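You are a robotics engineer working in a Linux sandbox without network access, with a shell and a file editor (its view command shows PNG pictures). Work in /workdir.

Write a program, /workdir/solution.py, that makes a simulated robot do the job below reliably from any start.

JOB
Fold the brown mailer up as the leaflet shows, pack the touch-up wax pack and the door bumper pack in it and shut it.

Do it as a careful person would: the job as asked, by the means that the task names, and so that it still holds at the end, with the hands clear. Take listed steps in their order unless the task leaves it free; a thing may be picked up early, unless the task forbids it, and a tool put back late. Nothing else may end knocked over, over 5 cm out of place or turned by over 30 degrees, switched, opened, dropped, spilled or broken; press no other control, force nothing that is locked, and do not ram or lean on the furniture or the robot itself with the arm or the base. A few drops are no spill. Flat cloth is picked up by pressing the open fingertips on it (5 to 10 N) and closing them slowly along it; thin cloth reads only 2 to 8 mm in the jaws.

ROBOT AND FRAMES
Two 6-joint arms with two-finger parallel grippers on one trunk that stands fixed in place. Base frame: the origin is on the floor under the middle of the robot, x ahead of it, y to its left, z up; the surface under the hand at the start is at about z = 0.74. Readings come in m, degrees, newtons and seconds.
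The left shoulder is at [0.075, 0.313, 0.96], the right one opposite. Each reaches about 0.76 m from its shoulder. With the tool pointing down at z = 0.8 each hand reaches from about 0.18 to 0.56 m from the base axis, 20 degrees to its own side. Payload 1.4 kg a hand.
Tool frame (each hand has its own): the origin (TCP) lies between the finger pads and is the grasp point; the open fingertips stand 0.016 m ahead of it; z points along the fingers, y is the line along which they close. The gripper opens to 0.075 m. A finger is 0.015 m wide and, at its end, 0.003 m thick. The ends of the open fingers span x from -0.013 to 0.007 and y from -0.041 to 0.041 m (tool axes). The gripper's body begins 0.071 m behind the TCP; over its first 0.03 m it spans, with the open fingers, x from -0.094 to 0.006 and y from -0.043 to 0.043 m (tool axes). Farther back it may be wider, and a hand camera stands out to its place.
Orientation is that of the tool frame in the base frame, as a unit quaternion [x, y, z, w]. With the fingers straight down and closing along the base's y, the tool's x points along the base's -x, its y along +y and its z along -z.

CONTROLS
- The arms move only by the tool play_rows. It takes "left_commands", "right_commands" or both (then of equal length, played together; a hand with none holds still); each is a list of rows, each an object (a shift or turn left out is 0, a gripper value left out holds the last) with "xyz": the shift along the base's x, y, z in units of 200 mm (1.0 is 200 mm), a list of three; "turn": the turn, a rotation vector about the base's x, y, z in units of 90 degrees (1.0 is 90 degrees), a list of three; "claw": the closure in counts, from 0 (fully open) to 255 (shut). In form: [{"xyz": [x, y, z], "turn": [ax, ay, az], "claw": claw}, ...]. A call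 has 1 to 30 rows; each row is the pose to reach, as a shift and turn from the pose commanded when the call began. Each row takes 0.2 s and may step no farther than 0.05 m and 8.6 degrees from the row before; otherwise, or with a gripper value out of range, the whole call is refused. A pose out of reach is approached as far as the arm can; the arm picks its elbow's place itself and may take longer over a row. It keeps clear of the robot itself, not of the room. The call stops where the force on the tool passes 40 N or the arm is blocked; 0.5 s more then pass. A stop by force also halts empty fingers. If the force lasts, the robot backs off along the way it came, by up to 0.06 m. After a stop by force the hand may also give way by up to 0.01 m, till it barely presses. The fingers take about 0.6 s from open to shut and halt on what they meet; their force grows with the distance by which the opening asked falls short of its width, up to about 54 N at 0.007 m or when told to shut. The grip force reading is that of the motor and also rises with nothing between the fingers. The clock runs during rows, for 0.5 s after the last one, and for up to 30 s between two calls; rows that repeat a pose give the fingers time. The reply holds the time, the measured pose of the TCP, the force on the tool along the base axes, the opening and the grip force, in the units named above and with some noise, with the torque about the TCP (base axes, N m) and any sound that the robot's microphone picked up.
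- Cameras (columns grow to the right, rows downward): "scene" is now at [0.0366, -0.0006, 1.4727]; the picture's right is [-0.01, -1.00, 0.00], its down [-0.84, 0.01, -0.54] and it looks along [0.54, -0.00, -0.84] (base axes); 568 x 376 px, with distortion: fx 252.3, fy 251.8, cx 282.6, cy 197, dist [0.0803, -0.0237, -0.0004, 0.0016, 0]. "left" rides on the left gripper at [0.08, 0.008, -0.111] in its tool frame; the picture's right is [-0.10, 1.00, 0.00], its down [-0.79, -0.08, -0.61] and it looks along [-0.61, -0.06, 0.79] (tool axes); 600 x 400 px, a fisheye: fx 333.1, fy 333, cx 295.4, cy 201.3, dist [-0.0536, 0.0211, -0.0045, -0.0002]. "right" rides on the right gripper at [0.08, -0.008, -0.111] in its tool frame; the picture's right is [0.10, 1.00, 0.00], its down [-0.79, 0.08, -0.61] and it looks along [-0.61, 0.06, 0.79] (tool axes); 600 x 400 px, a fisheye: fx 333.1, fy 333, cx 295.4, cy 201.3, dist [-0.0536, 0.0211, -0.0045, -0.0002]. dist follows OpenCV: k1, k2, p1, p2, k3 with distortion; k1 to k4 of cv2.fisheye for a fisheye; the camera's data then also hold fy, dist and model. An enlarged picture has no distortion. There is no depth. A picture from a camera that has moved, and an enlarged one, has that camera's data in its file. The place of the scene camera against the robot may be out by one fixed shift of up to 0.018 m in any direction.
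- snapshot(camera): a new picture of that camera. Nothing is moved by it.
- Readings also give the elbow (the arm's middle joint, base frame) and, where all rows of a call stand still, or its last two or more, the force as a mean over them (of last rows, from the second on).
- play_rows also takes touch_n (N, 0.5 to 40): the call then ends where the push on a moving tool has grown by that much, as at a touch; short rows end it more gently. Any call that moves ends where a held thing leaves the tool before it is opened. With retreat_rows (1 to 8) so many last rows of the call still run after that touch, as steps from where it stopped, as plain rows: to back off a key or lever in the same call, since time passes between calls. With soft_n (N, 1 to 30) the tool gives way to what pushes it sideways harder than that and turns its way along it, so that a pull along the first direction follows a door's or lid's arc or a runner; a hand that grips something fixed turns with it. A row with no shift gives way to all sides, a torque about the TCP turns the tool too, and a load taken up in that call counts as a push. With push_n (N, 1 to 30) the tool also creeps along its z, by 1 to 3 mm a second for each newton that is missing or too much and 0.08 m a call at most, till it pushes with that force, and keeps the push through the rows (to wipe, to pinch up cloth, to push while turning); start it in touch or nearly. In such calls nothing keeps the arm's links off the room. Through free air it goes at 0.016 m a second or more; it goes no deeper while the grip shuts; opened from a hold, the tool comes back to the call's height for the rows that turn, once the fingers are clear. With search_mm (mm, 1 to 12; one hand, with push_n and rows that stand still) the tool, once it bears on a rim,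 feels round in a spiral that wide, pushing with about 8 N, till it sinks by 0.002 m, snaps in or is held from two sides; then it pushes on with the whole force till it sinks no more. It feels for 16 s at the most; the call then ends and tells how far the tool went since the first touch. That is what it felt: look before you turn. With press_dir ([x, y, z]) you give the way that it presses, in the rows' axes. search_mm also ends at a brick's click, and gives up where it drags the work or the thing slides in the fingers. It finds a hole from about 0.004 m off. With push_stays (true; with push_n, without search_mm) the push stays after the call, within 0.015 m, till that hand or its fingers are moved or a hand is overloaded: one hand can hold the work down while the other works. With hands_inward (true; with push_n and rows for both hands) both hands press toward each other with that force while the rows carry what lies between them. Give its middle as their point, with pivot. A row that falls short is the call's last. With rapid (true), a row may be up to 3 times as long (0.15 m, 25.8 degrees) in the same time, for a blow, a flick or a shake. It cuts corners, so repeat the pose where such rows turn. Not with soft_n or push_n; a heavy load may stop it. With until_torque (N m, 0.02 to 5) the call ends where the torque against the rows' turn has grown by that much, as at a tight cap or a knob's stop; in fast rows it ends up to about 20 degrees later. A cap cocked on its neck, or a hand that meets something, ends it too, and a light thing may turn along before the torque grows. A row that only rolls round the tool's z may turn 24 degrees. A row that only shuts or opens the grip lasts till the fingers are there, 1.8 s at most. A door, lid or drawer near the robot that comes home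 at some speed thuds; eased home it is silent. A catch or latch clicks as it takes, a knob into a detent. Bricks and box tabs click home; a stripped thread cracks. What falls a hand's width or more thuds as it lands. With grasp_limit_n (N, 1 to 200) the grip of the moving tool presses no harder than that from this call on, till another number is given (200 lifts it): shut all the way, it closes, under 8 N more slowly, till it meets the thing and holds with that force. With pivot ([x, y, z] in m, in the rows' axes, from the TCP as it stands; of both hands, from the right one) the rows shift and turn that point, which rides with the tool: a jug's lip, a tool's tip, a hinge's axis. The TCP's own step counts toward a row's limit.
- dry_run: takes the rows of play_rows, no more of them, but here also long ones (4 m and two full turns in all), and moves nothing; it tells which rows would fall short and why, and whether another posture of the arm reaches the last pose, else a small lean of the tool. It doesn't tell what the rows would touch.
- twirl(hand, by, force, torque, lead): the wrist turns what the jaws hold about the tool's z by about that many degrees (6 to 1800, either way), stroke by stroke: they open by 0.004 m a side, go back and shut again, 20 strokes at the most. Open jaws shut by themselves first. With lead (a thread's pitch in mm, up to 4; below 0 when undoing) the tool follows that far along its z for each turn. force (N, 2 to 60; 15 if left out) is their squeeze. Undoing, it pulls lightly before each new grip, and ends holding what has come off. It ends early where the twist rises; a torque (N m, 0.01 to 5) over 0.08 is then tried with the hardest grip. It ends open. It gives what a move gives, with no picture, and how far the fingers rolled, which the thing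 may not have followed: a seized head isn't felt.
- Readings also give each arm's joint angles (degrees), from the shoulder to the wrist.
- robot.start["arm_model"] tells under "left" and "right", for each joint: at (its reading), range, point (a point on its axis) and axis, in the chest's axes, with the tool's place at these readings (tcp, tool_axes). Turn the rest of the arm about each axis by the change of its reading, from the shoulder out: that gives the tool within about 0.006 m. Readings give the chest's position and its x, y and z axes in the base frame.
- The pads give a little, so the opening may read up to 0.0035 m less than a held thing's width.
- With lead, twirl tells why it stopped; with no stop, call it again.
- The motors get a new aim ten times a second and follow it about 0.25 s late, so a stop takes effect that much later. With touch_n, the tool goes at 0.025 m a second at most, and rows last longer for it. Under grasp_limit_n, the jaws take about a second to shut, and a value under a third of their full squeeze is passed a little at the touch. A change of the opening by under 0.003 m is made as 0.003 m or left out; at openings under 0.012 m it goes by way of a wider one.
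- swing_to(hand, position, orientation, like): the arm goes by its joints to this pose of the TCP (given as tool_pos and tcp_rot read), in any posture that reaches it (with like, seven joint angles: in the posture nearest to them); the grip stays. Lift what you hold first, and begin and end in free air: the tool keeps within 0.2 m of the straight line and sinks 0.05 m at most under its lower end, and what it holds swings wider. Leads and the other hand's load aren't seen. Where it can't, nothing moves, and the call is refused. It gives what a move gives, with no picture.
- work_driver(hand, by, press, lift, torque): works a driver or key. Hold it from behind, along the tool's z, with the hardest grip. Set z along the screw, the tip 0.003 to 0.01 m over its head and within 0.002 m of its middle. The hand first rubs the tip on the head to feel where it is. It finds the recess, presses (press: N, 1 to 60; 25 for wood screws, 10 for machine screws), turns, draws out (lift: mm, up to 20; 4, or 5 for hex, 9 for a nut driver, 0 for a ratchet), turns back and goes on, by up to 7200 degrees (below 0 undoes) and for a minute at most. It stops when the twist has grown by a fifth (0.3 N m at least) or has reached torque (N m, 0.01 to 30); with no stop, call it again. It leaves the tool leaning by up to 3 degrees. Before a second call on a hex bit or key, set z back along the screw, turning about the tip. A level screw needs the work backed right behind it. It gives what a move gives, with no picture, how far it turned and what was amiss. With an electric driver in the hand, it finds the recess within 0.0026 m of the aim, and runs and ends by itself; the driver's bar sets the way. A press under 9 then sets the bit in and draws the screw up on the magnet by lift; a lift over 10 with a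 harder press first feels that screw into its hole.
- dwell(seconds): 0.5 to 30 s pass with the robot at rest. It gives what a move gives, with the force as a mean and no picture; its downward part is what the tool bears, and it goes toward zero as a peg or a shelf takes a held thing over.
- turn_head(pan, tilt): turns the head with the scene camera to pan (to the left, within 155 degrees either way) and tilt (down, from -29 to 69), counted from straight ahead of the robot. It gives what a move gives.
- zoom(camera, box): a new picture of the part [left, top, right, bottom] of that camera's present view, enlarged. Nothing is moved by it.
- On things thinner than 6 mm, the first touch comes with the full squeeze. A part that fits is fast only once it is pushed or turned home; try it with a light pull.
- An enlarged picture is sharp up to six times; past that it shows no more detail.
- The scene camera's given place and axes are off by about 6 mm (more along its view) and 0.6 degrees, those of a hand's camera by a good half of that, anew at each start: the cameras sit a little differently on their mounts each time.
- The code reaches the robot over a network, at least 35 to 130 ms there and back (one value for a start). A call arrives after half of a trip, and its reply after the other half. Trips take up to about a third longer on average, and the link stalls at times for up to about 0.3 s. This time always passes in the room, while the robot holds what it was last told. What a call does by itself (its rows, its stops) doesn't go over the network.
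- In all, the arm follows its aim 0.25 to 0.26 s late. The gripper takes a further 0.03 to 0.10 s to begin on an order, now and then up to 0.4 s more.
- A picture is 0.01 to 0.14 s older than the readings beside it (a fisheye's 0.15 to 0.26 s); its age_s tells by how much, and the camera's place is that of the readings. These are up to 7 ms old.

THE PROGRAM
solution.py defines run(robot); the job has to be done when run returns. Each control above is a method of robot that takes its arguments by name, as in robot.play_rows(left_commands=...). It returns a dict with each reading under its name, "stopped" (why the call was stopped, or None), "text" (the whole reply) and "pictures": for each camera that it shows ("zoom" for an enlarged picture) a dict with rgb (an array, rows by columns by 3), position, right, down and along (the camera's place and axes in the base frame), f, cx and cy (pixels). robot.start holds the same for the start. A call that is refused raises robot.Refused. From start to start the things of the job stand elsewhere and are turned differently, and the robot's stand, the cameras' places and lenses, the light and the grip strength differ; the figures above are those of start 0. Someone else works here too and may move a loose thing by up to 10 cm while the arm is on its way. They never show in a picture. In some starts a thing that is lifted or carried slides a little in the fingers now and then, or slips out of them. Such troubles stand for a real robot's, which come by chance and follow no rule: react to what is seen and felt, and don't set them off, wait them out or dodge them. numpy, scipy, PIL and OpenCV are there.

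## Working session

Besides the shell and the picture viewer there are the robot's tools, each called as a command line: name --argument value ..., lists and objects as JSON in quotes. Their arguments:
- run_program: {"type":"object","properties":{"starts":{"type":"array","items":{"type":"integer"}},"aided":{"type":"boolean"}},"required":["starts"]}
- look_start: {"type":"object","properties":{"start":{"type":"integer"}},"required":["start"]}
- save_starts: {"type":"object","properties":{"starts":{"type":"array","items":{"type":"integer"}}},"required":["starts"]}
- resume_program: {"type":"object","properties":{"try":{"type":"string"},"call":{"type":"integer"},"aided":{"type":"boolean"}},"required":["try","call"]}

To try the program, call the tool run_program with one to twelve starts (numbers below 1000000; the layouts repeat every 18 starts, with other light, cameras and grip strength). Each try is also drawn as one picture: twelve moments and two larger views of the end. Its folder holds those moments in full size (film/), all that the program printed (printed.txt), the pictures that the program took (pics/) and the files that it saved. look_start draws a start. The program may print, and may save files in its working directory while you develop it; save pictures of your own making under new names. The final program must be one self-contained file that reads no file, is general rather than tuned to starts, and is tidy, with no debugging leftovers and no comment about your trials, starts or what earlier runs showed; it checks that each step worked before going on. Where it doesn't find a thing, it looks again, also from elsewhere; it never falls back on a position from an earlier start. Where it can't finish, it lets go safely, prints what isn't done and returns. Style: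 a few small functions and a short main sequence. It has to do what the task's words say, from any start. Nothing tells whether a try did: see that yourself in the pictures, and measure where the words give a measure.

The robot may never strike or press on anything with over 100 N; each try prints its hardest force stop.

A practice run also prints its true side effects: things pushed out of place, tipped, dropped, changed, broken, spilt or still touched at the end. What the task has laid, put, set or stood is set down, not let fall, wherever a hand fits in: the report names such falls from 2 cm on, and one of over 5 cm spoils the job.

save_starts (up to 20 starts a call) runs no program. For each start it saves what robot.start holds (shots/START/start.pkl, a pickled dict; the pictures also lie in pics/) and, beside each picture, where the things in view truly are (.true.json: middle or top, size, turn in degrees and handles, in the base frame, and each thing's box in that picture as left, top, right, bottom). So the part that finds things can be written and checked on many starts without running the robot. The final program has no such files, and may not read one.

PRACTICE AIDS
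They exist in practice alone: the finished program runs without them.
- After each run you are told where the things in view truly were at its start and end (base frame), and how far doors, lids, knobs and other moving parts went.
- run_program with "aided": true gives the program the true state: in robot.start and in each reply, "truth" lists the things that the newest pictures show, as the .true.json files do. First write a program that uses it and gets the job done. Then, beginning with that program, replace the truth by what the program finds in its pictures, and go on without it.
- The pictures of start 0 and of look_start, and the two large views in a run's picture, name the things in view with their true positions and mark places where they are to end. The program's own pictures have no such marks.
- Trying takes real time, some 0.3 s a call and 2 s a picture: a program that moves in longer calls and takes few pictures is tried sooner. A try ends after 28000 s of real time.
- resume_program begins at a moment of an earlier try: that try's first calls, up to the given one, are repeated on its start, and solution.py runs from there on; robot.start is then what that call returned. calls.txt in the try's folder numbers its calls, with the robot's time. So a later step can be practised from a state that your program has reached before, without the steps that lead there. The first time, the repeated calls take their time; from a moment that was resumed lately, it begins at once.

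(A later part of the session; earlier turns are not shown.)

View /workdir/tmp/a.png

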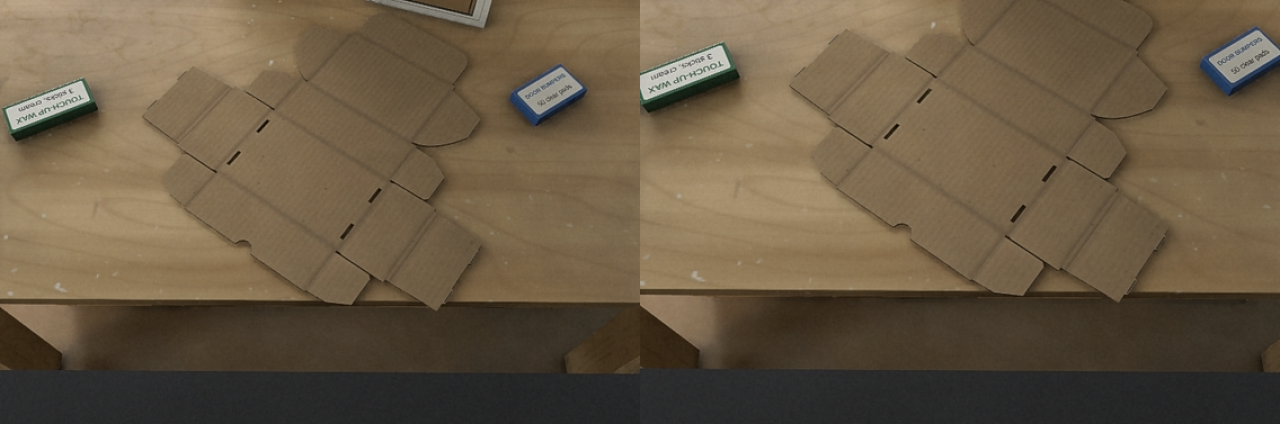

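```bash
cd /workdir; ls; wc -l src/*.py; cat mk.sh; cat x.py; cat xc.py; cat src/dev.py
```

```text
__pycache__
chk.py
cl.sh
core.py
d1.py
d2.py
d3.py
d4.py
e.py
fake.py
fitj.py
forces.py
l.sh
lib.py
log.txt
mk.sh
old
ov.py
pics
pl.sh
rl.sh
runs
shots
sm.sh
solution.py
src
start0
sv.py
t.py
t1.py
t10.py
t2.py
t3.py
t4.py
t5.py
t6.py
t7.py
t8.py
t9.py
t_a.py
t_b.py
t_c.py
t_cal.py
t_cal2.py
t_cal3.py
t_cal4.py
t_d.py
t_e.py
t_f.py
t_g.py
t_h.py
t_m.py
t_p.py
t_q.py
t_r.py
t_s.py
tmp
tools.py
v.py
vis.py
x.py
x_whole.py
xc.py
  160 src/a_model.py
  153 src/b_sight.py
  204 src/c_arm.py
  263 src/d_calib.py
   70 src/dev.py
  154 src/e_steps.py
  193 src/f_fold.py
  166 src/g_pack.py
  101 src/h_shut.py
  138 src/i_main.py
 1602 total
#!/bin/bash
# ./mk.sh [checkpoint files or NNN_K:CALL]
cd /workdir; cat src/[a-i]_*.py > core.py
{ cat core.py src/dev.py xc.py x.py; echo "CHECKPOINTS=["
for a in "$@"; do f=$a; if [[ $a == *:* ]]; then r=${a%%:*}; f=$(ls runs/${r%%_*}_start${r##*_}/ck_$(printf %03d ${a##*:})_*.pkl | head -1); fi; echo "'$(base64 -w0 $f)',"; done; echo "]"; } > solution.py
python3 -m py_compile solution.py
STOP='none'; PEEK=False; FINE=('F','B','rt','ri','ro','lt','li','lo')
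_roll=roll_side
def roll_side(rig,arm):
    global PEEK
    PEEK=True
    try: r=_roll(rig,arm)
    finally: PEEK=False
    return r
experiment=whole
_survey=survey
def diffs(rig):
    s=true_shape(rig); out=''
    if 'x' in s and hasattr(rig,'anchor'):
        keep=dict(rig.shape); follow(rig); t=rig.shape; rig.shape=keep
        out='d(%+.0f %+.0f %+.1f)'%tuple(keep[k]-t[k] for k in('x','y','yaw'))+(' tilt%s'%s['tilt'] if s['tilt']>1 else '')
    for k,v in SHORT.items():
        a,b=rig.shape[k],s.get(k)
        if abs(a)>=1 or abs(b or 0)>=1: out+=' %s=%.0f'%(v,a)+('' if b is None else '/%.0f'%b if abs(a-b)>3 else '.')
    return '%.0f %.0f %.0f '%tuple(rig.shape[k] for k in('x','y','yaw'))+out
_shape_view=shape_view
def shape_view(rig,*a):
    rig.lastview=_shape_view(rig,*a); return rig.lastview
def survey(rig,outcomes=({},),worked=(),slip=7):
    before=dict(rig.shape); t=time.process_time()
    try: _survey(rig,outcomes,worked,slip)
    finally:
        v=rig.__dict__.pop('lastview',rig.overview)
        log(rig.n,'SV',diffs(rig),'ag',fmt(rig.__dict__.pop('agree',[]),2))
        pickle.dump(dict(picture=v.picture,camera=tuple(v.camera),before=before,shape=dict(rig.shape),outcomes=outcomes,worked=list(worked),slip=slip,truth=true_shape(rig)),open('sv_%03d.pkl'%rig.n,'wb'))
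def mark(rig,action,arguments):
    name=action.__name__+''.join('_'+(a.side[0] if isinstance(a,Arm) else a.name[0]) for a in arguments if isinstance(a,(Arm,Pack)))
    if action.__name__==STOP: raise SystemExit
    rig.__dict__.pop('lastview',0); save(rig,'%03d_%s'%(rig.n,name))
if_peek=peek
def peek(*a,**k):
    if PEEK: return if_peek(*a,**k)
def whole(rig):
    try:
        if not hasattr(rig,'anchor'):
            calibrate(rig); rig.anchor=(true_shape(rig),dict(rig.shape)); rig.packed=[]; tlog(rig,'cal')
        if not hasattr(rig,'near'): clear_table(rig)
        fold_box(rig); fill_box(rig); shut_box(rig); log('DONE')
    except Trouble as t:
        log('GAVE UP',t); back_off(rig)
    except SystemExit: log('STOPPED')


# ================================================================ DEV
import pickle, base64, traceback, time
SHORT={'front wall':'F','back wall':'B','left front ear':'lfe','right front ear':'rfe','left back ear':'lbe','right back ear':'rbe','left outer wall':'lo','left wall top':'lt','left inner wall':'li','right outer wall':'ro','right wall top':'rt','right inner wall':'ri','lid':'L','left lid wing':'lw','right lid wing':'rw','tuck flap':'T'}
FINE=()
LOG=open('log.txt','w'); REC=[]; PICS=[]
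def fmt(x,n=0):
    if isinstance(x,(np.ndarray,list,tuple)): return ' '.join(fmt(v,n) for v in x)
    if isinstance(x,(float,np.floating)): return '%.*f'%(n,x)
    return str(x)
def log(*a,n=1): print(*[fmt(x,n) for x in a],file=LOG,flush=True)
_call=Rig.call
def call(rig,name,**k):
    r=_call(rig,name,**k); rig.n=getattr(rig,'n',0)+1
    extra=[l for l in r['text'].split('\n') if l.strip() and not l.startswith(('left_','right_','time','chest','head','taken')) and 'joints allow' not in l and 'its own' not in l and 'stops so far' not in l]
    if r['stopped'] or extra: log(rig.n,name,r['stopped'],str(extra)[-260:])
    if r.get('truth') and r.get('pictures'): rig.truth={t['name']:t for t in r['truth']}
    if name in('play_rows','dwell'):
        rig.last={k:v for k,v in r.items() if k not in('text','truth','pictures')}
        REC.append(dict(n=rig.n,r=rig.last,arms={a.side:dict(q=a.joints,aim=a.aim,drift=a.drift,cmd=tuple(a.command)[:2],goal=tuple(a.goal)) for a in rig.arms if a.side+'_commands' in k}))
    return r
Rig.call=call
def true_shape(rig):
    T=getattr(rig,'truth',{}); m=T.get('brown mailer'); s={k:T['brown mailer '+k]['now'] for k in SHORT if 'brown mailer '+k in T}
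    if m: s.update(x=m['centre'][0]*1e3,y=m['centre'][1]*1e3,yaw=(m['yaw']+270)%360-180,tilt=m['tilt'],z=m['centre'][2]*1e3)
    def slope(*names):
        for n in names:
            t=T.get('brown mailer '+n)
            if t and m:
                a=np.array(t['axis'])*(1 if n.startswith('left') else -1)*(-1 if 'front' in n else 1); u=spin(0,0,s['yaw'])@(-1 if 'front' in n else 1,0,0)
                return float(np.degrees(np.arctan2(a[2],a@u)))
    for k,names in ('back wall',('left back ear','right back ear')),('front wall',('left front ear','right front ear')):
        if k not in s and slope(*names) is not None: s[k]=slope(*names)
    w=slope('left lid wing','right lid wing')
    if 'lid' not in s and w is not None and 'back wall' in s: s['lid']=(w-s['back wall']+90)%360-90
    return s
def tlog(rig,tag=''):
    s=true_shape(rig)
    log(rig.n,tag,'TRUE',[s.get(k,'?') for k in('x','y','yaw')],'tilt %s z %s'%(s['tilt'],s['z']) if s.get('tilt') or s.get('z',0)>742.5 else '',' '.join(('%s=%.1f' if v in FINE else '%s=%.0f')%(v,s[k]) for k,v in SHORT.items() if abs(s.get(k,0))>=1),n=0)
def peek(rig,tag='',at=(0,0,30),half=130):
    c=rig.goal(np.array(at,float),DOWN).tip
    v=scene_view(rig,[c+(0,half,0),c-(0,half,0)],0); tlog(rig,tag); PICS.append((rig.n,tag,dict(rig.shape),true_shape(rig),tuple(v.camera))); return v
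def show(rig,arm,tag=''):
    Y=spin(0,0,rig.shape['yaw']); t,R=arm.true_pose()
    log(rig.n,tag,arm.side[0],'tip',fmt(rig.place_of(arm),1),'err',fmt((t-arm.goal.tip)@Y,1),'rot',fmt(turn_between(arm.goal.axes,R)@Y,1),'F',fmt(np.array(rig.last[arm.side+'_force'])@Y),'w',fmt(arm.width,1))
def follow(rig):
    """take the mailer's pose from the truth, as a change since calibration"""
    s=true_shape(rig); a,b=rig.anchor; d=b['yaw']-a['yaw']; p=spin(0,0,d)@[s['x']-a['x'],s['y']-a['y'],0]
    rig.shape.update(x=b['x']+p[0],y=b['y']+p[1],yaw=s['yaw']+d)
def save(rig,name):
    d={k:v for k,v in rig.__dict__.items() if k!='robot'}
    o=rig.overview; d['overview']=({k:v for k,v in o.picture.items() if k!='rgb'},o.colours.shape,tuple(o.camera))
    d['arms']=[{**a.__dict__,'mount':tuple(a.mount),'goal':tuple(a.goal),'command':tuple(a.command)} for a in rig.arms]; del d['left'],d['right']
    pickle.dump(d,open('ck_%s.pkl'%name,'wb')); log('==',name)
def load(robot,blob):
    d=pickle.loads(base64.b64decode(blob)); rig=Rig.__new__(Rig); rig.clicks=0; rig.__dict__.update(d); rig.robot=robot; arms=[]
    for s in d['arms']:
        a=Arm.__new__(Arm); a.__dict__.update(s); a.goal=Goal(*s['goal']); a.jaws=s.get('jaws',30); a.adrift=s.get('adrift',True); a.tilt=s.get('tilt',0); a.command=Goal(*s['command']); a.mount=Camera(*s.get('mount',(0,0))); arms.append(a)
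    rig.arms=rig.left,rig.right=tuple(arms); p,sh,cam=d['overview']
    rig.overview=View({**p,'rgb':np.zeros(sh,np.uint8)}); rig.overview.camera=Camera(*cam)
    for s in SIDES: rig.shape.setdefault(s+' tabs',rig.shape[s+' inner wall']>95)
    return rig
def run(robot):
    near=sorted((abs(pickle.loads(base64.b64decode(b))['last']['time']-robot.start.get('time',0)),b) for b in CHECKPOINTS)
    rig=load(robot,near[0][1]) if near and robot.start.get('time',1)>0.5 else Rig(robot)
    if near: log('time gap',near[0][0],'time' in robot.start)
    try: experiment(rig)
    except Exception: log(traceback.format_exc()[-700:])
    pickle.dump((REC,PICS),open('rec.pkl','wb'))
```

```bash
cd /workdir; cat src/a_model.py src/b_sight.py src/c_arm.py
```

```text
"""Folds a flat mailer into a box, packs it and shuts it.

Lengths are in mm, angles in degrees and forces in N. The mailer's own frame has its origin on the table under
the middle of the box floor, u toward the lid, v to the left and h upward.
"""
import re
from collections import namedtuple
from contextlib import suppress
from itertools import product

import cv2
import numpy as np
from scipy.ndimage import gaussian_filter1d, maximum_filter1d
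from scipy.spatial.transform import Rotation

TABLE = 740.0
CARD = 2.8
SIDES = {"left": 1, "right": -1}
UP = np.array([0, 0, 1.0])


class Trouble(Exception):
    """A step could not be done."""


def unit(vectors):
    vectors = np.asarray(vectors, float)
    return vectors / (np.linalg.norm(vectors, axis=-1, keepdims=True) + 1e-12)


def spin(*vector):
    """The rotation matrix of a rotation vector."""
    return cv2.Rodrigues(np.radians(np.array(vector, float)))[0]


def turn_between(before, after):
    return Rotation.from_matrix(after @ before.T).as_rotvec(degrees=True)


def sin(angle):
    return np.sin(np.radians(angle))


def cos(angle):
    return np.cos(np.radians(angle))


# ---------------------------------------------------------------- the mailer's shape

Panel = namedtuple("Panel", "parent hinge outward outline")
Marks = namedtuple("Marks", "points halves normals kinds")
EDGE, CREASE, SLOT, FLUTES, FOLD, HIDDEN = range(6)


def blank_panels():
    """The panels of the flat blank, each creased onto its parent."""
    def strip(near, far, half):
        return [(near, -half), (far, -half), (far, half), (near, half)]

    def panel(parent, hinge, outward, outline):
        return Panel(parent, np.array([*hinge, 0.0]), np.array([*outward, 0.0]), np.array(outline, float))

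    tuck = [(228.6, 77.3), (263.2, 77.3), (274.2, 74.4), (282.3, 66.3), (285.2, 55.3)]
    ear = np.array([(59.7, 90.2), (59.7, 138.3), (63.7, 142.3), (101.3, 142.3), (115.8, 117.8), (117.3, 90.2)])
    wing = [(122, 82.3), (123.3, 90.8), (129, 102.6), (144.9, 119.5), (167.5, 135.7), (203.5, 135.7), (222, 82.3)]
    panels = {
        "floor": panel(None, (0, 0), (1, 0), strip(-56.6, 56.6, 93.2)),
        "front wall": panel("floor", (-56.6, 0), (-1, 0), strip(-119, -56.6, 90.2)),
        "back wall": panel("floor", (56.6, 0), (1, 0), strip(56.6, 119.3, 90.2)),
        "lid": panel("back wall", (119.3, 0), (1, 0), strip(119.3, 228.6, 82.3)),
        "tuck flap": panel("lid", (228.6, 0), (1, 0), tuck + [(u, -v) for u, v in tuck[::-1]]),
    }
    for side, sign in SIDES.items():
        for name, parent, outline in (
                ("front ear", "front wall", ear * (-1, 1)),
                ("back ear", "back wall", ear),
                ("lid wing", "lid", wing),
                ("outer wall", "floor", [(-57.8, 93.2), (-57.8, 156.4), (57.8, 156.4), (57.8, 93.2)]),
                ("wall top", f"{side} outer wall", [(-53.8, 156.4), (-53.5, 163.2), (53.5, 163.2), (53.8, 156.4)]),
                ("inner wall", f"{side} wall top", [(-53.5, 163.2), (-50.8, 223.8), (50.8, 223.8), (53.5, 163.2)])):
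            outline = np.array(outline) * (1, sign)
            panels[f"{side} {name}"] = panel(parent, (0, outline[0, 1]), (0, sign), outline)
    return panels


PANELS = blank_panels()


def crease_at(name, point):
    """The panel whose crease runs through this point of a panel's outline, if any."""
    for other, (parent, hinge, outward, outline) in PANELS.items():
        if parent and name in (other, parent) and abs((point - hinge[:2]) @ outward[:2]) < 0.1:
            ends = outline[abs((outline - hinge[:2]) @ outward[:2]) < 0.1] @ outward[[1, 0]]
            if ends.min() <= point @ outward[[1, 0]] <= ends.max():
                return other
    return None


def blank_marks():
    """Short straight pieces of the cut edges, creases and slots, and the panel that each lies on."""
    lines = [("floor", np.array((18, 86.7)) * (u, v), np.array((41, 86.7)) * (u, v), SLOT)
             for u in (1, -1) for v in (1, -1)]
    for name, panel in PANELS.items():
        lines += [(name, a, b, EDGE) for a, b in zip(panel.outline, np.roll(panel.outline, -1, 0))]
    rows = []
    for name, a, b, kind in lines:
        length = np.linalg.norm(b - a)
        count = int(np.ceil(length / 20))
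        normal = unit(b - a)[::-1] * (1, -1)
        normal *= np.sign(normal @ (a - PANELS[name].outline.mean(0)))
        for point in a + np.outer(np.arange(count) + 0.5, b - a) / count:
            crease = crease_at(name, point)
            tab = abs(point[1]) > 223 and 12 < abs(point[0]) < 38
            notch = point[0] < -118 and abs(point[1]) < 14
            if crease in (None, name) and not tab and not notch and length > 4:
                rows.append(([*PANELS].index(name), [*point, 0], [*(b - a) / count / 2, 0], [*normal, 0], CREASE if crease else kind))
    owners, *columns = map(np.array, zip(*rows))
    return owners, Marks(*columns)


OWNERS, MARKS = blank_marks()


def panel_frames(shape):
    """Axes and origin of each panel for a shape: the mailer's x, y and yaw and the angles of its creases."""
    frames = {"floor": (spin(0, 0, shape["yaw"]), np.array([shape["x"], shape["y"], TABLE + CARD / 2]))}
    for name, (parent, hinge, outward, _) in PANELS.items():
        if parent:
            axes, origin = frames[parent]
            folded = axes @ spin(*np.array([outward[1], -outward[0], 0]) * shape[name])
            frames[name] = folded, origin + (axes - folded) @ hinge
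    return frames


def hidden_points(frames, points, eye):
    """Which of the points lie behind a panel, seen from the eye."""
    hidden = np.zeros(len(points), bool)
    for name, (axes, origin) in frames.items():
        local, seer, corners = (points - origin) @ axes, (eye - origin) @ axes, PANELS[name].outline
        crossing = local + (seer - local) * local[:, 2:] / (local[:, 2:] - seer[2])
        sides, rays = np.roll(corners, -1, 0) - corners, crossing[:, None, :2] - corners
        turns = sides[:, 0] * rays[..., 1] - sides[:, 1] * rays[..., 0]
        hidden |= (local[:, 2] * np.sign(seer[2]) < -CARD) & ((turns > 0).all(1) | (turns < 0).all(1))
    return hidden


def placed_marks(shape, eye, kinds=None):
    """The marks in the base frame, and what kind of line each one is for the eye, unless that is given."""
    frames = panel_frames(shape)
    axes, origins = (np.array(column)[OWNERS] for column in zip(*frames.values()))
    points, halves, normals = (np.einsum("nij,nj->ni", axes, column) for column in MARKS[:3])
    points, faces = points + origins, axes[:, :, 2]
    if kinds is None:
        inside = {name: (eye - origin) @ turn[:, 2] > 0 for name, (turn, origin) in frames.items()}
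        folds = np.array([CREASE if shape[name] < 25 or inside[name] and inside[panel.parent] else FOLD
                          for name, panel in PANELS.items()])
        head_on = (MARKS.kinds == EDGE) & ((unit(eye - points) * normals).sum(1) > 0.65)
        kinds = np.select([hidden_points(frames, points, eye), MARKS.kinds == CREASE, head_on], [HIDDEN, folds[OWNERS], FLUTES], MARKS.kinds)
    facing = np.select([kinds == FLUTES, kinds == FOLD], [0, -1], np.sign(((eye - points) * faces).sum(1)))
    return Marks(points + (faces * facing[:, None] + 0.7 * normals * (kinds == FOLD)[:, None]) * CARD / 2, halves, normals, kinds)


# ---------------------------------------------------------------- pictures

Camera = namedtuple("Camera", "origin axes")
WORTH = np.array([0.6, 1, 3, 1.5, 0.6, 0])


def shifted(camera, change, pivot):
    """The camera shifted by change[:3] and turned by change[3:] about the pivot."""
    turn = spin(*change[3:])
    return Camera(pivot + turn @ (camera.origin - pivot) + change[:3], turn @ camera.axes)


class View:
    """A picture with its lens and the camera's place."""

    def __init__(self, picture):
        self.picture = picture
        self.camera = Camera(np.array(picture["position"]) * 1e3,
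                             np.array([picture["right"], picture["down"], picture["along"]]).T)
        self.colours = cv2.GaussianBlur(np.log(picture["rgb"].astype(np.float32) + 8), (0, 0), 0.7)
        self.masks = np.zeros_like(self.colours[..., :2])

    def project(self, points, camera=None):
        camera, lens = camera or self.camera, self.picture
        x, y, z = np.moveaxis((points - camera.origin) @ camera.axes, -1, 0)
        k = lens.get("dist", np.zeros(5))
        if lens.get("model") == "fisheye":
            radius = np.hypot(x, y) + 1e-9
            angle = np.minimum(np.arctan2(radius, z), 1.4)
            gain = angle * np.polyval([k[3], k[2], k[1], k[0], 1], angle ** 2) / radius
            x, y = x * gain, y * gain
        else:
            x, y = x / z, y / z
            square = x * x + y * y
            gain = np.polyval([k[4], k[1], k[0], 1], square) + 2 * (k[2] * y + k[3] * x)
            x, y = x * gain + k[3] * square, y * gain + k[2] * square
        return np.stack([lens["f"] * x + lens["cx"], lens.get("fy", lens["f"]) * y + lens["cy"]], -1)

    def sample(self, pixels, image=None):
        image = self.colours if image is None else image
        grid = pixels.reshape(-1, pixels.shape[-2], 2).astype(np.float32)
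        values = cv2.remap(image, grid, None, cv2.INTER_LINEAR, borderMode=cv2.BORDER_REPLICATE)
        return values.reshape(pixels.shape[:-1] + image.shape[2:])

    def shows(self, pixels, margin=3):
        return ((pixels > margin) & (pixels < np.array(self.colours.shape[1::-1]) - 1 - margin)).all(-1)

    def mask_strangers(self, card_pixels):
        """Marks what is not brown: near something dark and grey (an arm), and grey at all."""
        soft = cv2.blur(self.colours, (3, 3))
        warmth, light = soft[..., 0] - soft[..., 2], soft[..., 1]
        card_warmth, card_light = self.sample(card_pixels[None], np.dstack([warmth, light]))[0].T
        brown = np.percentile(card_warmth, 70)
        grey = cv2.morphologyEx(np.uint8(warmth < 0.45 * brown), cv2.MORPH_OPEN, np.ones((9, 9)))
        dark = cv2.dilate(grey & (light < np.median(card_light[card_warmth >= brown])), np.ones((7, 7)))
        self.masks = np.dstack([dark, grey]).astype(np.float32)


def cross_sections(view, marks, camera, reach):
    """For each mark: its pixel, its normal there, px per mm along that, and a strip of pixels across it."""
    points, halves, normals, _ = marks
    middle, start, end, beside = view.project(np.array([points, points - halves, points + halves, points + normals]), camera)
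    along = 0.42 * (end - start)
    across = unit(along)[:, ::-1] * (1, -1)
    scale = (across * (beside - middle)).sum(1)
    across *= np.where(scale < 0, -1, 1)[:, None]
    strips = (middle[:, None, None] + along[:, None, None] * np.linspace(-1, 1, 10)[:, None, None]
              + across[:, None, None] * np.arange(-reach, reach + 1)[:, None])
    return middle, across, abs(scale), strips


def card_evidence(view, marks, camera, reach):
    """How clearly each mark of the card shows at each offset across it, and how clearly it could."""
    middle, across, scale, strips = cross_sections(view, marks, camera, reach + 10)
    samples, kinds = view.sample(strips), marks.kinds
    colours, (dark, grey) = samples.mean(1), np.moveaxis(view.sample(strips, view.masks).mean(1), -1, 0)
    slope = gaussian_filter1d(colours, 0.8, axis=1, order=1)
    strength = np.hypot(slope.mean(-1), 1.5 * (slope[..., 0] - slope[..., 2])) / 0.04 * np.roll(grey < 0.3, 4, 1)
    ripple = gaussian_filter1d(np.diff(samples[..., 0], axis=1).std(1), 1, axis=1) / 0.12
    strength[kinds == FOLD] /= 1 + 4 * ripple[kinds == FOLD] ** 2
    light, apart = colours[kinds == FLUTES].mean(-1), round(1 + view.picture["f"] / 280)
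    groove = np.minimum(np.roll(light, apart, 1), np.roll(light, -apart, 1)) - light
    strength[kinds == FLUTES] = np.maximum(groove, 0) / 0.35 + 0.7 * ripple[kinds == FLUTES]
    width = np.clip(np.where(kinds == SLOT, 2.4, 1.7) * scale, 1, 5)
    for size in 1, 1.4, 2, 2.8, 4, 5.6:
        lines = np.isin(kinds, (CREASE, SLOT)) & (abs(np.log(width / size)) <= 0.18)
        valley = gaussian_filter1d(colours[lines].mean(-1), size, axis=1, order=2, truncate=5) * size ** 2
        strength[lines] = np.maximum(valley, 0) / np.where(kinds == SLOT, 0.3, 0.025)[lines, None] * (grey[lines] < 0.9)
    length = np.linalg.norm(strips[:, 0, 0] - strips[:, -1, 0], axis=1)
    weight = np.minimum(1, length / 12) * np.clip(scale / 0.4, kinds >= FLUTES, 1) * WORTH[kinds]
    weight = weight[:, None] * view.shows(strips).all(1) * (dark < 0.05)
    return middle, across, (strength ** 2 / (1 + strength ** 2) * weight)[:, 10:-10], weight[:, reach + 10]


def finger_evidence(view, marks, camera, reach):
    """How clearly the picture brightens outward across each mark of a finger's outline."""
    middle, across, _, strips = cross_sections(view, marks, camera, reach)
    slope = gaussian_filter1d(np.exp(view.sample(strips)[..., 0]).mean(1), 0.8, axis=1, order=1).clip(0) / 10
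    return middle, across, slope / np.sqrt(1 + slope ** 2), np.ones(len(slope))


def nearest_peaks(evidence, tolerance):
    """The offset and weight of each row's best peak, favouring those within the tolerance of the middle."""
    reach = evidence.shape[1] // 2
    before, here, after = evidence[:, :-2], evidence[:, 1:-1], evidence[:, 2:]
    offsets = np.arange(1 - reach, reach)
    weights = here * (here >= before) * (here > after) * np.exp(-0.5 * (offsets / tolerance) ** 2)
    exact = offsets + np.clip((after - before) / (2 * (2 * here - before - after) + 1e-6), -0.5, 0.5)
    best = np.arange(len(here)), weights.argmax(1)
    return exact[best], weights[best]


def sensitivity(view, model, values, middle, across):
    """How far each mark moves across itself for a unit of each of the model's values."""
    moved = [model(values + step) for step in np.eye(len(values)) * 0.01]
    return np.array([((view.project(marks.points, camera) - middle) * across).sum(1) for marks, camera in moved]).T / 0.01


def search(view, model, values, spread, reach, evidence_of=card_evidence):
    """Roughly the values, within the spread, with which model(values) = (marks, camera) meets the picture."""
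    middle, across, evidence, _ = evidence_of(view, *model(values), reach)
    near = view.shows(middle, -40)
    slopes = sensitivity(view, model, values, middle, across)[near]
    evidence = (evidence - cv2.blur(evidence, (31, 1)))[near]
    random = np.random.default_rng(0)
    guesses = random.normal(size=(15000, len(values))) * spread
    for blur in 6, 5, 4, 3, 2.5, 2:
        offsets = np.clip(np.rint(guesses @ slopes.T).astype(int) + reach, 0, 2 * reach)
        scores = gaussian_filter1d(evidence, blur, axis=1)[np.arange(len(evidence)), offsets].sum(1)
        scores -= 0.15 * ((guesses / spread) ** 2).sum(1)
        best = guesses[np.argsort(-scores)[:100]]
        guesses = np.vstack([best, np.repeat(best, 30, 0) + random.normal(size=(3000, len(values))) * spread * blur / 20])
    return values + best[0]


Fit = namedtuple("Fit", "values information support")


def refine(view, model, values, spread, evidence_of=card_evidence, tolerances=(5, 4, 3, 2, 2, 2), expected=None):
    """The exact values near the given ones, and how well each mark then shows."""
    prior, start = np.diag(1 / np.asarray(spread, float) ** 2), values if expected is None else expected
    for tolerance in tolerances:
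        middle, across, evidence, _ = evidence_of(view, *model(values), int(2.5 * tolerance) + 1)
        offsets, weights = nearest_peaks(evidence, tolerance)
        slopes, step = sensitivity(view, model, values, middle, across), np.zeros(len(values))
        for _ in range(4):
            trust = weights / ((tolerance / 2) ** 2 + (offsets - slopes @ step) ** 2)
            information = slopes.T @ (slopes * trust[:, None]) + prior
            step = np.linalg.solve(information, slopes.T @ (trust * offsets) - prior @ (values - start))
        values = values + step
    return Fit(values, information, weights * np.exp(-offsets ** 2 / 2))


# ---------------------------------------------------------------- arms

Goal = namedtuple("Goal", "tip axes force jaws lever", defaults=(np.zeros(3), None, 0))
JOINTS = [0, 1, 3, 4, 5, 6]
TIP = 16.0
PALM = 87.0
OPEN = 75.0
DOWN = spin(0, 180, 0)
STIFFNESS = np.radians([80, 80, 80, 10, 10, 10])
FRICTION = np.array([0.27, 0.65, 0.53, 0.42, 0.42, 0.38])
MOST_GIVE = 17.5
FLEX = np.array([0.12, 0.12, 0.15, 0.3, 0.5, 0.5])


class Arm:
    """An arm's joints: what they read, how far that is off, and what to command so that the fingertips arrive."""

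    def __init__(self, side, start):
        model, chest = start["arm_model"][side], np.array(start["chest axes"]).T
        self.side, self.sign = side, SIDES[side]
        self.home, self.limits = np.array(model["at"])[JOINTS], np.array(model["range"])[JOINTS]
        self.pivots = (np.array(model["point"])[JOINTS] @ chest.T + start["chest position"]) * 1e3
        self.shafts = unit(np.array(model["axis"])[JOINTS] @ chest.T)
        self.axes = Rotation.from_matrix(chest @ np.array(model["tool_axes"]).T).as_matrix()
        self.tip = (chest @ model["tcp"] + start["chest position"]) * 1e3 + TIP * self.axes[:, 2]
        self.offsets, self.joints, self.jaws, self.tilt = np.zeros(6), self.home, OPEN, 0
        self.read(start)
        self.restart()

    def read(self, reply):
        self.read_axes = Rotation.from_quat(reply[f"{self.side}_tcp_rot"]).as_matrix()
        self.read_tip = np.array(reply[f"{self.side}_tool_pos"]) * 1e3 + TIP * self.read_axes[:, 2]
        self.joints = self.solve(self.read_tip, self.read_axes, np.array(reply[f"{self.side}_joint angles"])[JOINTS])
        self.width, self.squeeze = reply[f"{self.side}_grip_width"] * 1e3, reply[f"{self.side}_gripper_force"]

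    def restart(self):
        """Takes the place where the arm stands as the one that it was sent to, which holds only roughly."""
        self.command, self.aim, self.drift = Goal(self.read_tip, self.read_axes), self.joints, np.zeros(6)
        self.goal, self.adrift = Goal(*self.true_pose()), True

    def chain(self, joints):
        """Fingertip, tool axes, and each joint's pivot and shaft."""
        turn, shift, pivots, shafts = np.eye(3), np.zeros(3), [], []
        for pivot, shaft, angle in zip(self.pivots, self.shafts, joints - self.home):
            pivots.append(turn @ pivot + shift)
            shafts.append(turn @ shaft)
            turn = turn @ spin(*shaft * angle)
            shift = pivots[-1] - turn @ pivot
        return turn @ self.tip + shift, turn @ self.axes, np.array(pivots), np.array(shafts)

    def solve(self, tip, axes, joints):
        for _ in range(60):
            at, turned, pivots, shafts = self.chain(joints)
            miss = np.r_[tip - at, 4 * turn_between(turned, axes)]
            if np.linalg.norm(miss) < 0.02:
                break
            slopes = np.vstack([np.radians(np.cross(shafts, at - pivots)).T, 4 * shafts.T])
            step = np.linalg.solve(slopes.T @ slopes + 0.01 * np.eye(6), slopes.T @ miss)
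            joints = joints + step * min(1, 15 / abs(step).max())
            joints[2] = max(joints[2], 28)
        return joints

    def reaches(self, tip, axes):
        """Whether the arm gets there with a bent elbow and no joint at its stop."""
        joints = self.solve(tip, axes, self.home)
        inside = (joints > self.limits[:, 0] + 8) & (joints < self.limits[:, 1] - 8)
        return inside.all() and joints[2] > 48 and np.linalg.norm(self.chain(joints)[0] - tip) < 1

    def torques(self, joints, force, lever=0):
        """The joint torques (N m) that carry the arm's weight, and those that exert a force so far behind the fingertip."""
        tip, axes, pivots, shafts = self.chain(joints)
        centres = [pivots[0], *(pivots[1:4] + pivots[2:5]) / 2, pivots[5], tip + axes @ (-30, 0, -116)]
        weights = np.array([0, 9.8, 9.8, 3.9, 3.9, 7.8])
        moments = [weights[k:] @ (centres[k:] - pivots[k]) for k in range(6)]
        return ((shafts * np.cross(moments, (0, 0, 1))).sum(1) / 1e3,
                (shafts * np.cross(tip - lever * axes[:, 2] - pivots, force)).sum(1) / 1e3)

    def bend(self, joints):
        """By how much the true joint angles exceed those that are read."""
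        return self.offsets - FLEX * self.torques(joints, np.zeros(3))[0]

    def true_pose(self, joints=None):
        joints = self.joints if joints is None else joints
        return self.chain(joints + self.bend(joints))[:2]

    def lead(self, goal):
        """The pose to command for a goal: ahead of it by the joints' friction and by the give under the force."""
        bend = self.bend(self.aim)
        aim = self.solve(goal.tip, goal.axes, self.aim + bend) - bend
        self.drift = np.clip(self.drift + (aim - self.aim) / 0.1, -1, 1)
        self.aim, self.goal = aim, goal
        give = self.torques(aim, goal.force, goal.lever)[1] / STIFFNESS
        give *= MOST_GIVE / max(MOST_GIVE, np.linalg.norm(give @ self.chain(aim)[3]))
        return Goal(*self.chain(aim + self.drift * FRICTION + give)[:2], jaws=goal.jaws)

    def rows(self, commands):
        """The rows of one call that leads through the commanded poses."""
        (tip, axes, *_), self.command = self.command, commands[-1]
        rows = []
        for command in commands:
            shift = command.tip - tip - TIP * (command.axes - axes)[:, 2]
            rows.append({"xyz": (shift / 200).tolist(), "turn": (turn_between(axes, command.axes) / 90).tolist()})
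            if command.jaws is not None:
                rows[-1]["claw"], self.jaws = int(round(255 * (1 - command.jaws / OPEN))), command.jaws
        return rows


def between(start, end, count):
    """Evenly spaced goals after start, up to end."""
    turn = turn_between(start.axes, end.axes)
    opening = end.jaws if start.jaws is None else start.jaws
    return [Goal(start.tip + part * (end.tip - start.tip), spin(*part * turn) @ start.axes,
                 start.force + part * (end.force - start.force),
                 None if end.jaws is None else opening + part * (end.jaws - opening), end.lever)
            for part in np.arange(1, count + 1) / count]


def in_step(routes, pace, swing):
    """Goals along the arms' routes, as many for each, at most pace (mm) and swing (degrees) apart."""
    def rows_needed(start, end):
        way = np.linalg.norm(end.tip - start.tip) + 2 * np.linalg.norm(end.force - start.force)
        return int(np.ceil(max(1, way / pace, np.linalg.norm(turn_between(start.axes, end.axes)) / swing)))
    paths = {arm: [] for arm in routes}
    for leg in range(1, max(map(len, routes.values()))):
        ends = {arm: (route[min(leg, len(route)) - 1], route[min(leg, len(route) - 1)]) for arm, route in routes.items()}
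        count = max(rows_needed(*pair) for pair in ends.values())
        for arm, pair in ends.items():
            paths[arm] += between(*pair, count)
    return paths


class Rig:
    """The robot, its two arms and what is known of the mailer."""

    def __init__(self, robot):
        self.robot = robot
        self.arms = self.left, self.right = Arm("left", robot.start), Arm("right", robot.start)
        self.shape, self.clicks = {}, 0

    def call(self, name, **arguments):
        try:
            reply = getattr(self.robot, name)(**arguments)
        except self.robot.Refused as refusal:
            raise Trouble(f"{name} was refused ({refusal})") from refusal
        self.clicks += reply["text"].count("click")
        for arm in self.arms:
            if f"{arm.side}_tool_pos" in reply:
                arm.read(reply)
        return reply

    def move(self, routes, pace=30, **options):
        """Leads each arm through its goals; arms move together, goal by goal."""
        paths = in_step({arm: [arm.goal, *route] for arm, route in routes.items()}, pace, min(5.5, pace / 2))
        paths = {arm: [*map(arm.lead, path)] for arm, path in paths.items()}
        resting = {arm: Goal(arm.read_tip, arm.read_axes) for arm in self.arms if arm not in routes}
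        while any(paths.values()):
            paths = in_step({arm: [arm.command, *path] for arm, path in paths.items()}, 45, 8)
            reply = self.call("play_rows", **{f"{arm.side}_commands": arm.rows(path[:30]) for arm, path in paths.items()}, **options)
            slipped = re.search(r"row (\d+).*left the tool", reply["stopped"] or "")
            if slipped:
                paths = {arm: paths.get(arm, [])[int(slipped[1]) - 1:] or [arm.command] for arm in self.arms}
                for arm in self.arms:
                    arm.command, arm.adrift = resting.get(arm, Goal(arm.read_tip, arm.read_axes)), True
            elif reply["stopped"] or "out of reach" in reply["text"]:
                for arm in self.arms if reply["stopped"] else routes:
                    arm.restart()
                raise Trouble(f"a move was cut short ({reply['stopped'] or 'out of reach'})")
            else:
                paths = {arm: path[30:] for arm, path in paths.items()}

    def swing(self, arm, goal):
        """Sends an arm to a goal by its joints, after which its commanded pose is exactly known."""
        arm.aim = arm.home
        tip, axes = arm.lead(goal)[:2]
        reply = self.call("swing_to", hand=arm.side, position=((tip - TIP * axes[:, 2]) / 1e3).tolist(),
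                          orientation=Rotation.from_matrix(axes).as_quat().tolist(), like=np.insert(arm.aim, 2, 0).tolist())
        arm.command, arm.adrift = Goal(tip, axes), False
        if reply["stopped"]:
            arm.restart()
            raise Trouble(f"a swing was cut short ({reply['stopped']})")

    def goal(self, tip, axes, force=(0, 0, 0), jaws=0):
        """A goal given in the mailer's frame."""
        yaw = spin(0, 0, self.shape["yaw"])
        return Goal(yaw @ tip + (self.shape["x"], self.shape["y"], TABLE), yaw @ axes, yaw @ force, jaws)

    def other(self, arm):
        return self.right if arm is self.left else self.left

    def place_of(self, arm):
        """Where an arm's fingertips are in the mailer's frame."""
        tip = arm.true_pose()[0]
        return (tip - (self.shape["x"], self.shape["y"], TABLE)) @ spin(0, 0, self.shape["yaw"])


def posture(arm, lean=0, pitch=0, turn=0, roll=0):
    """Tool axes: the wrist pitched toward the robot, leaned out to its own side and then swung to the front.

    The gripper's bulky side faces away from the robot; a roll of 90 turns it toward the other arm.
    """
    return (spin(0, 0, arm.sign * turn) @ spin(-arm.sign * lean, 0, 0) @ spin(0, -pitch, 0) @ DOWN
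            @ spin(0, 0, arm.sign * roll))
```

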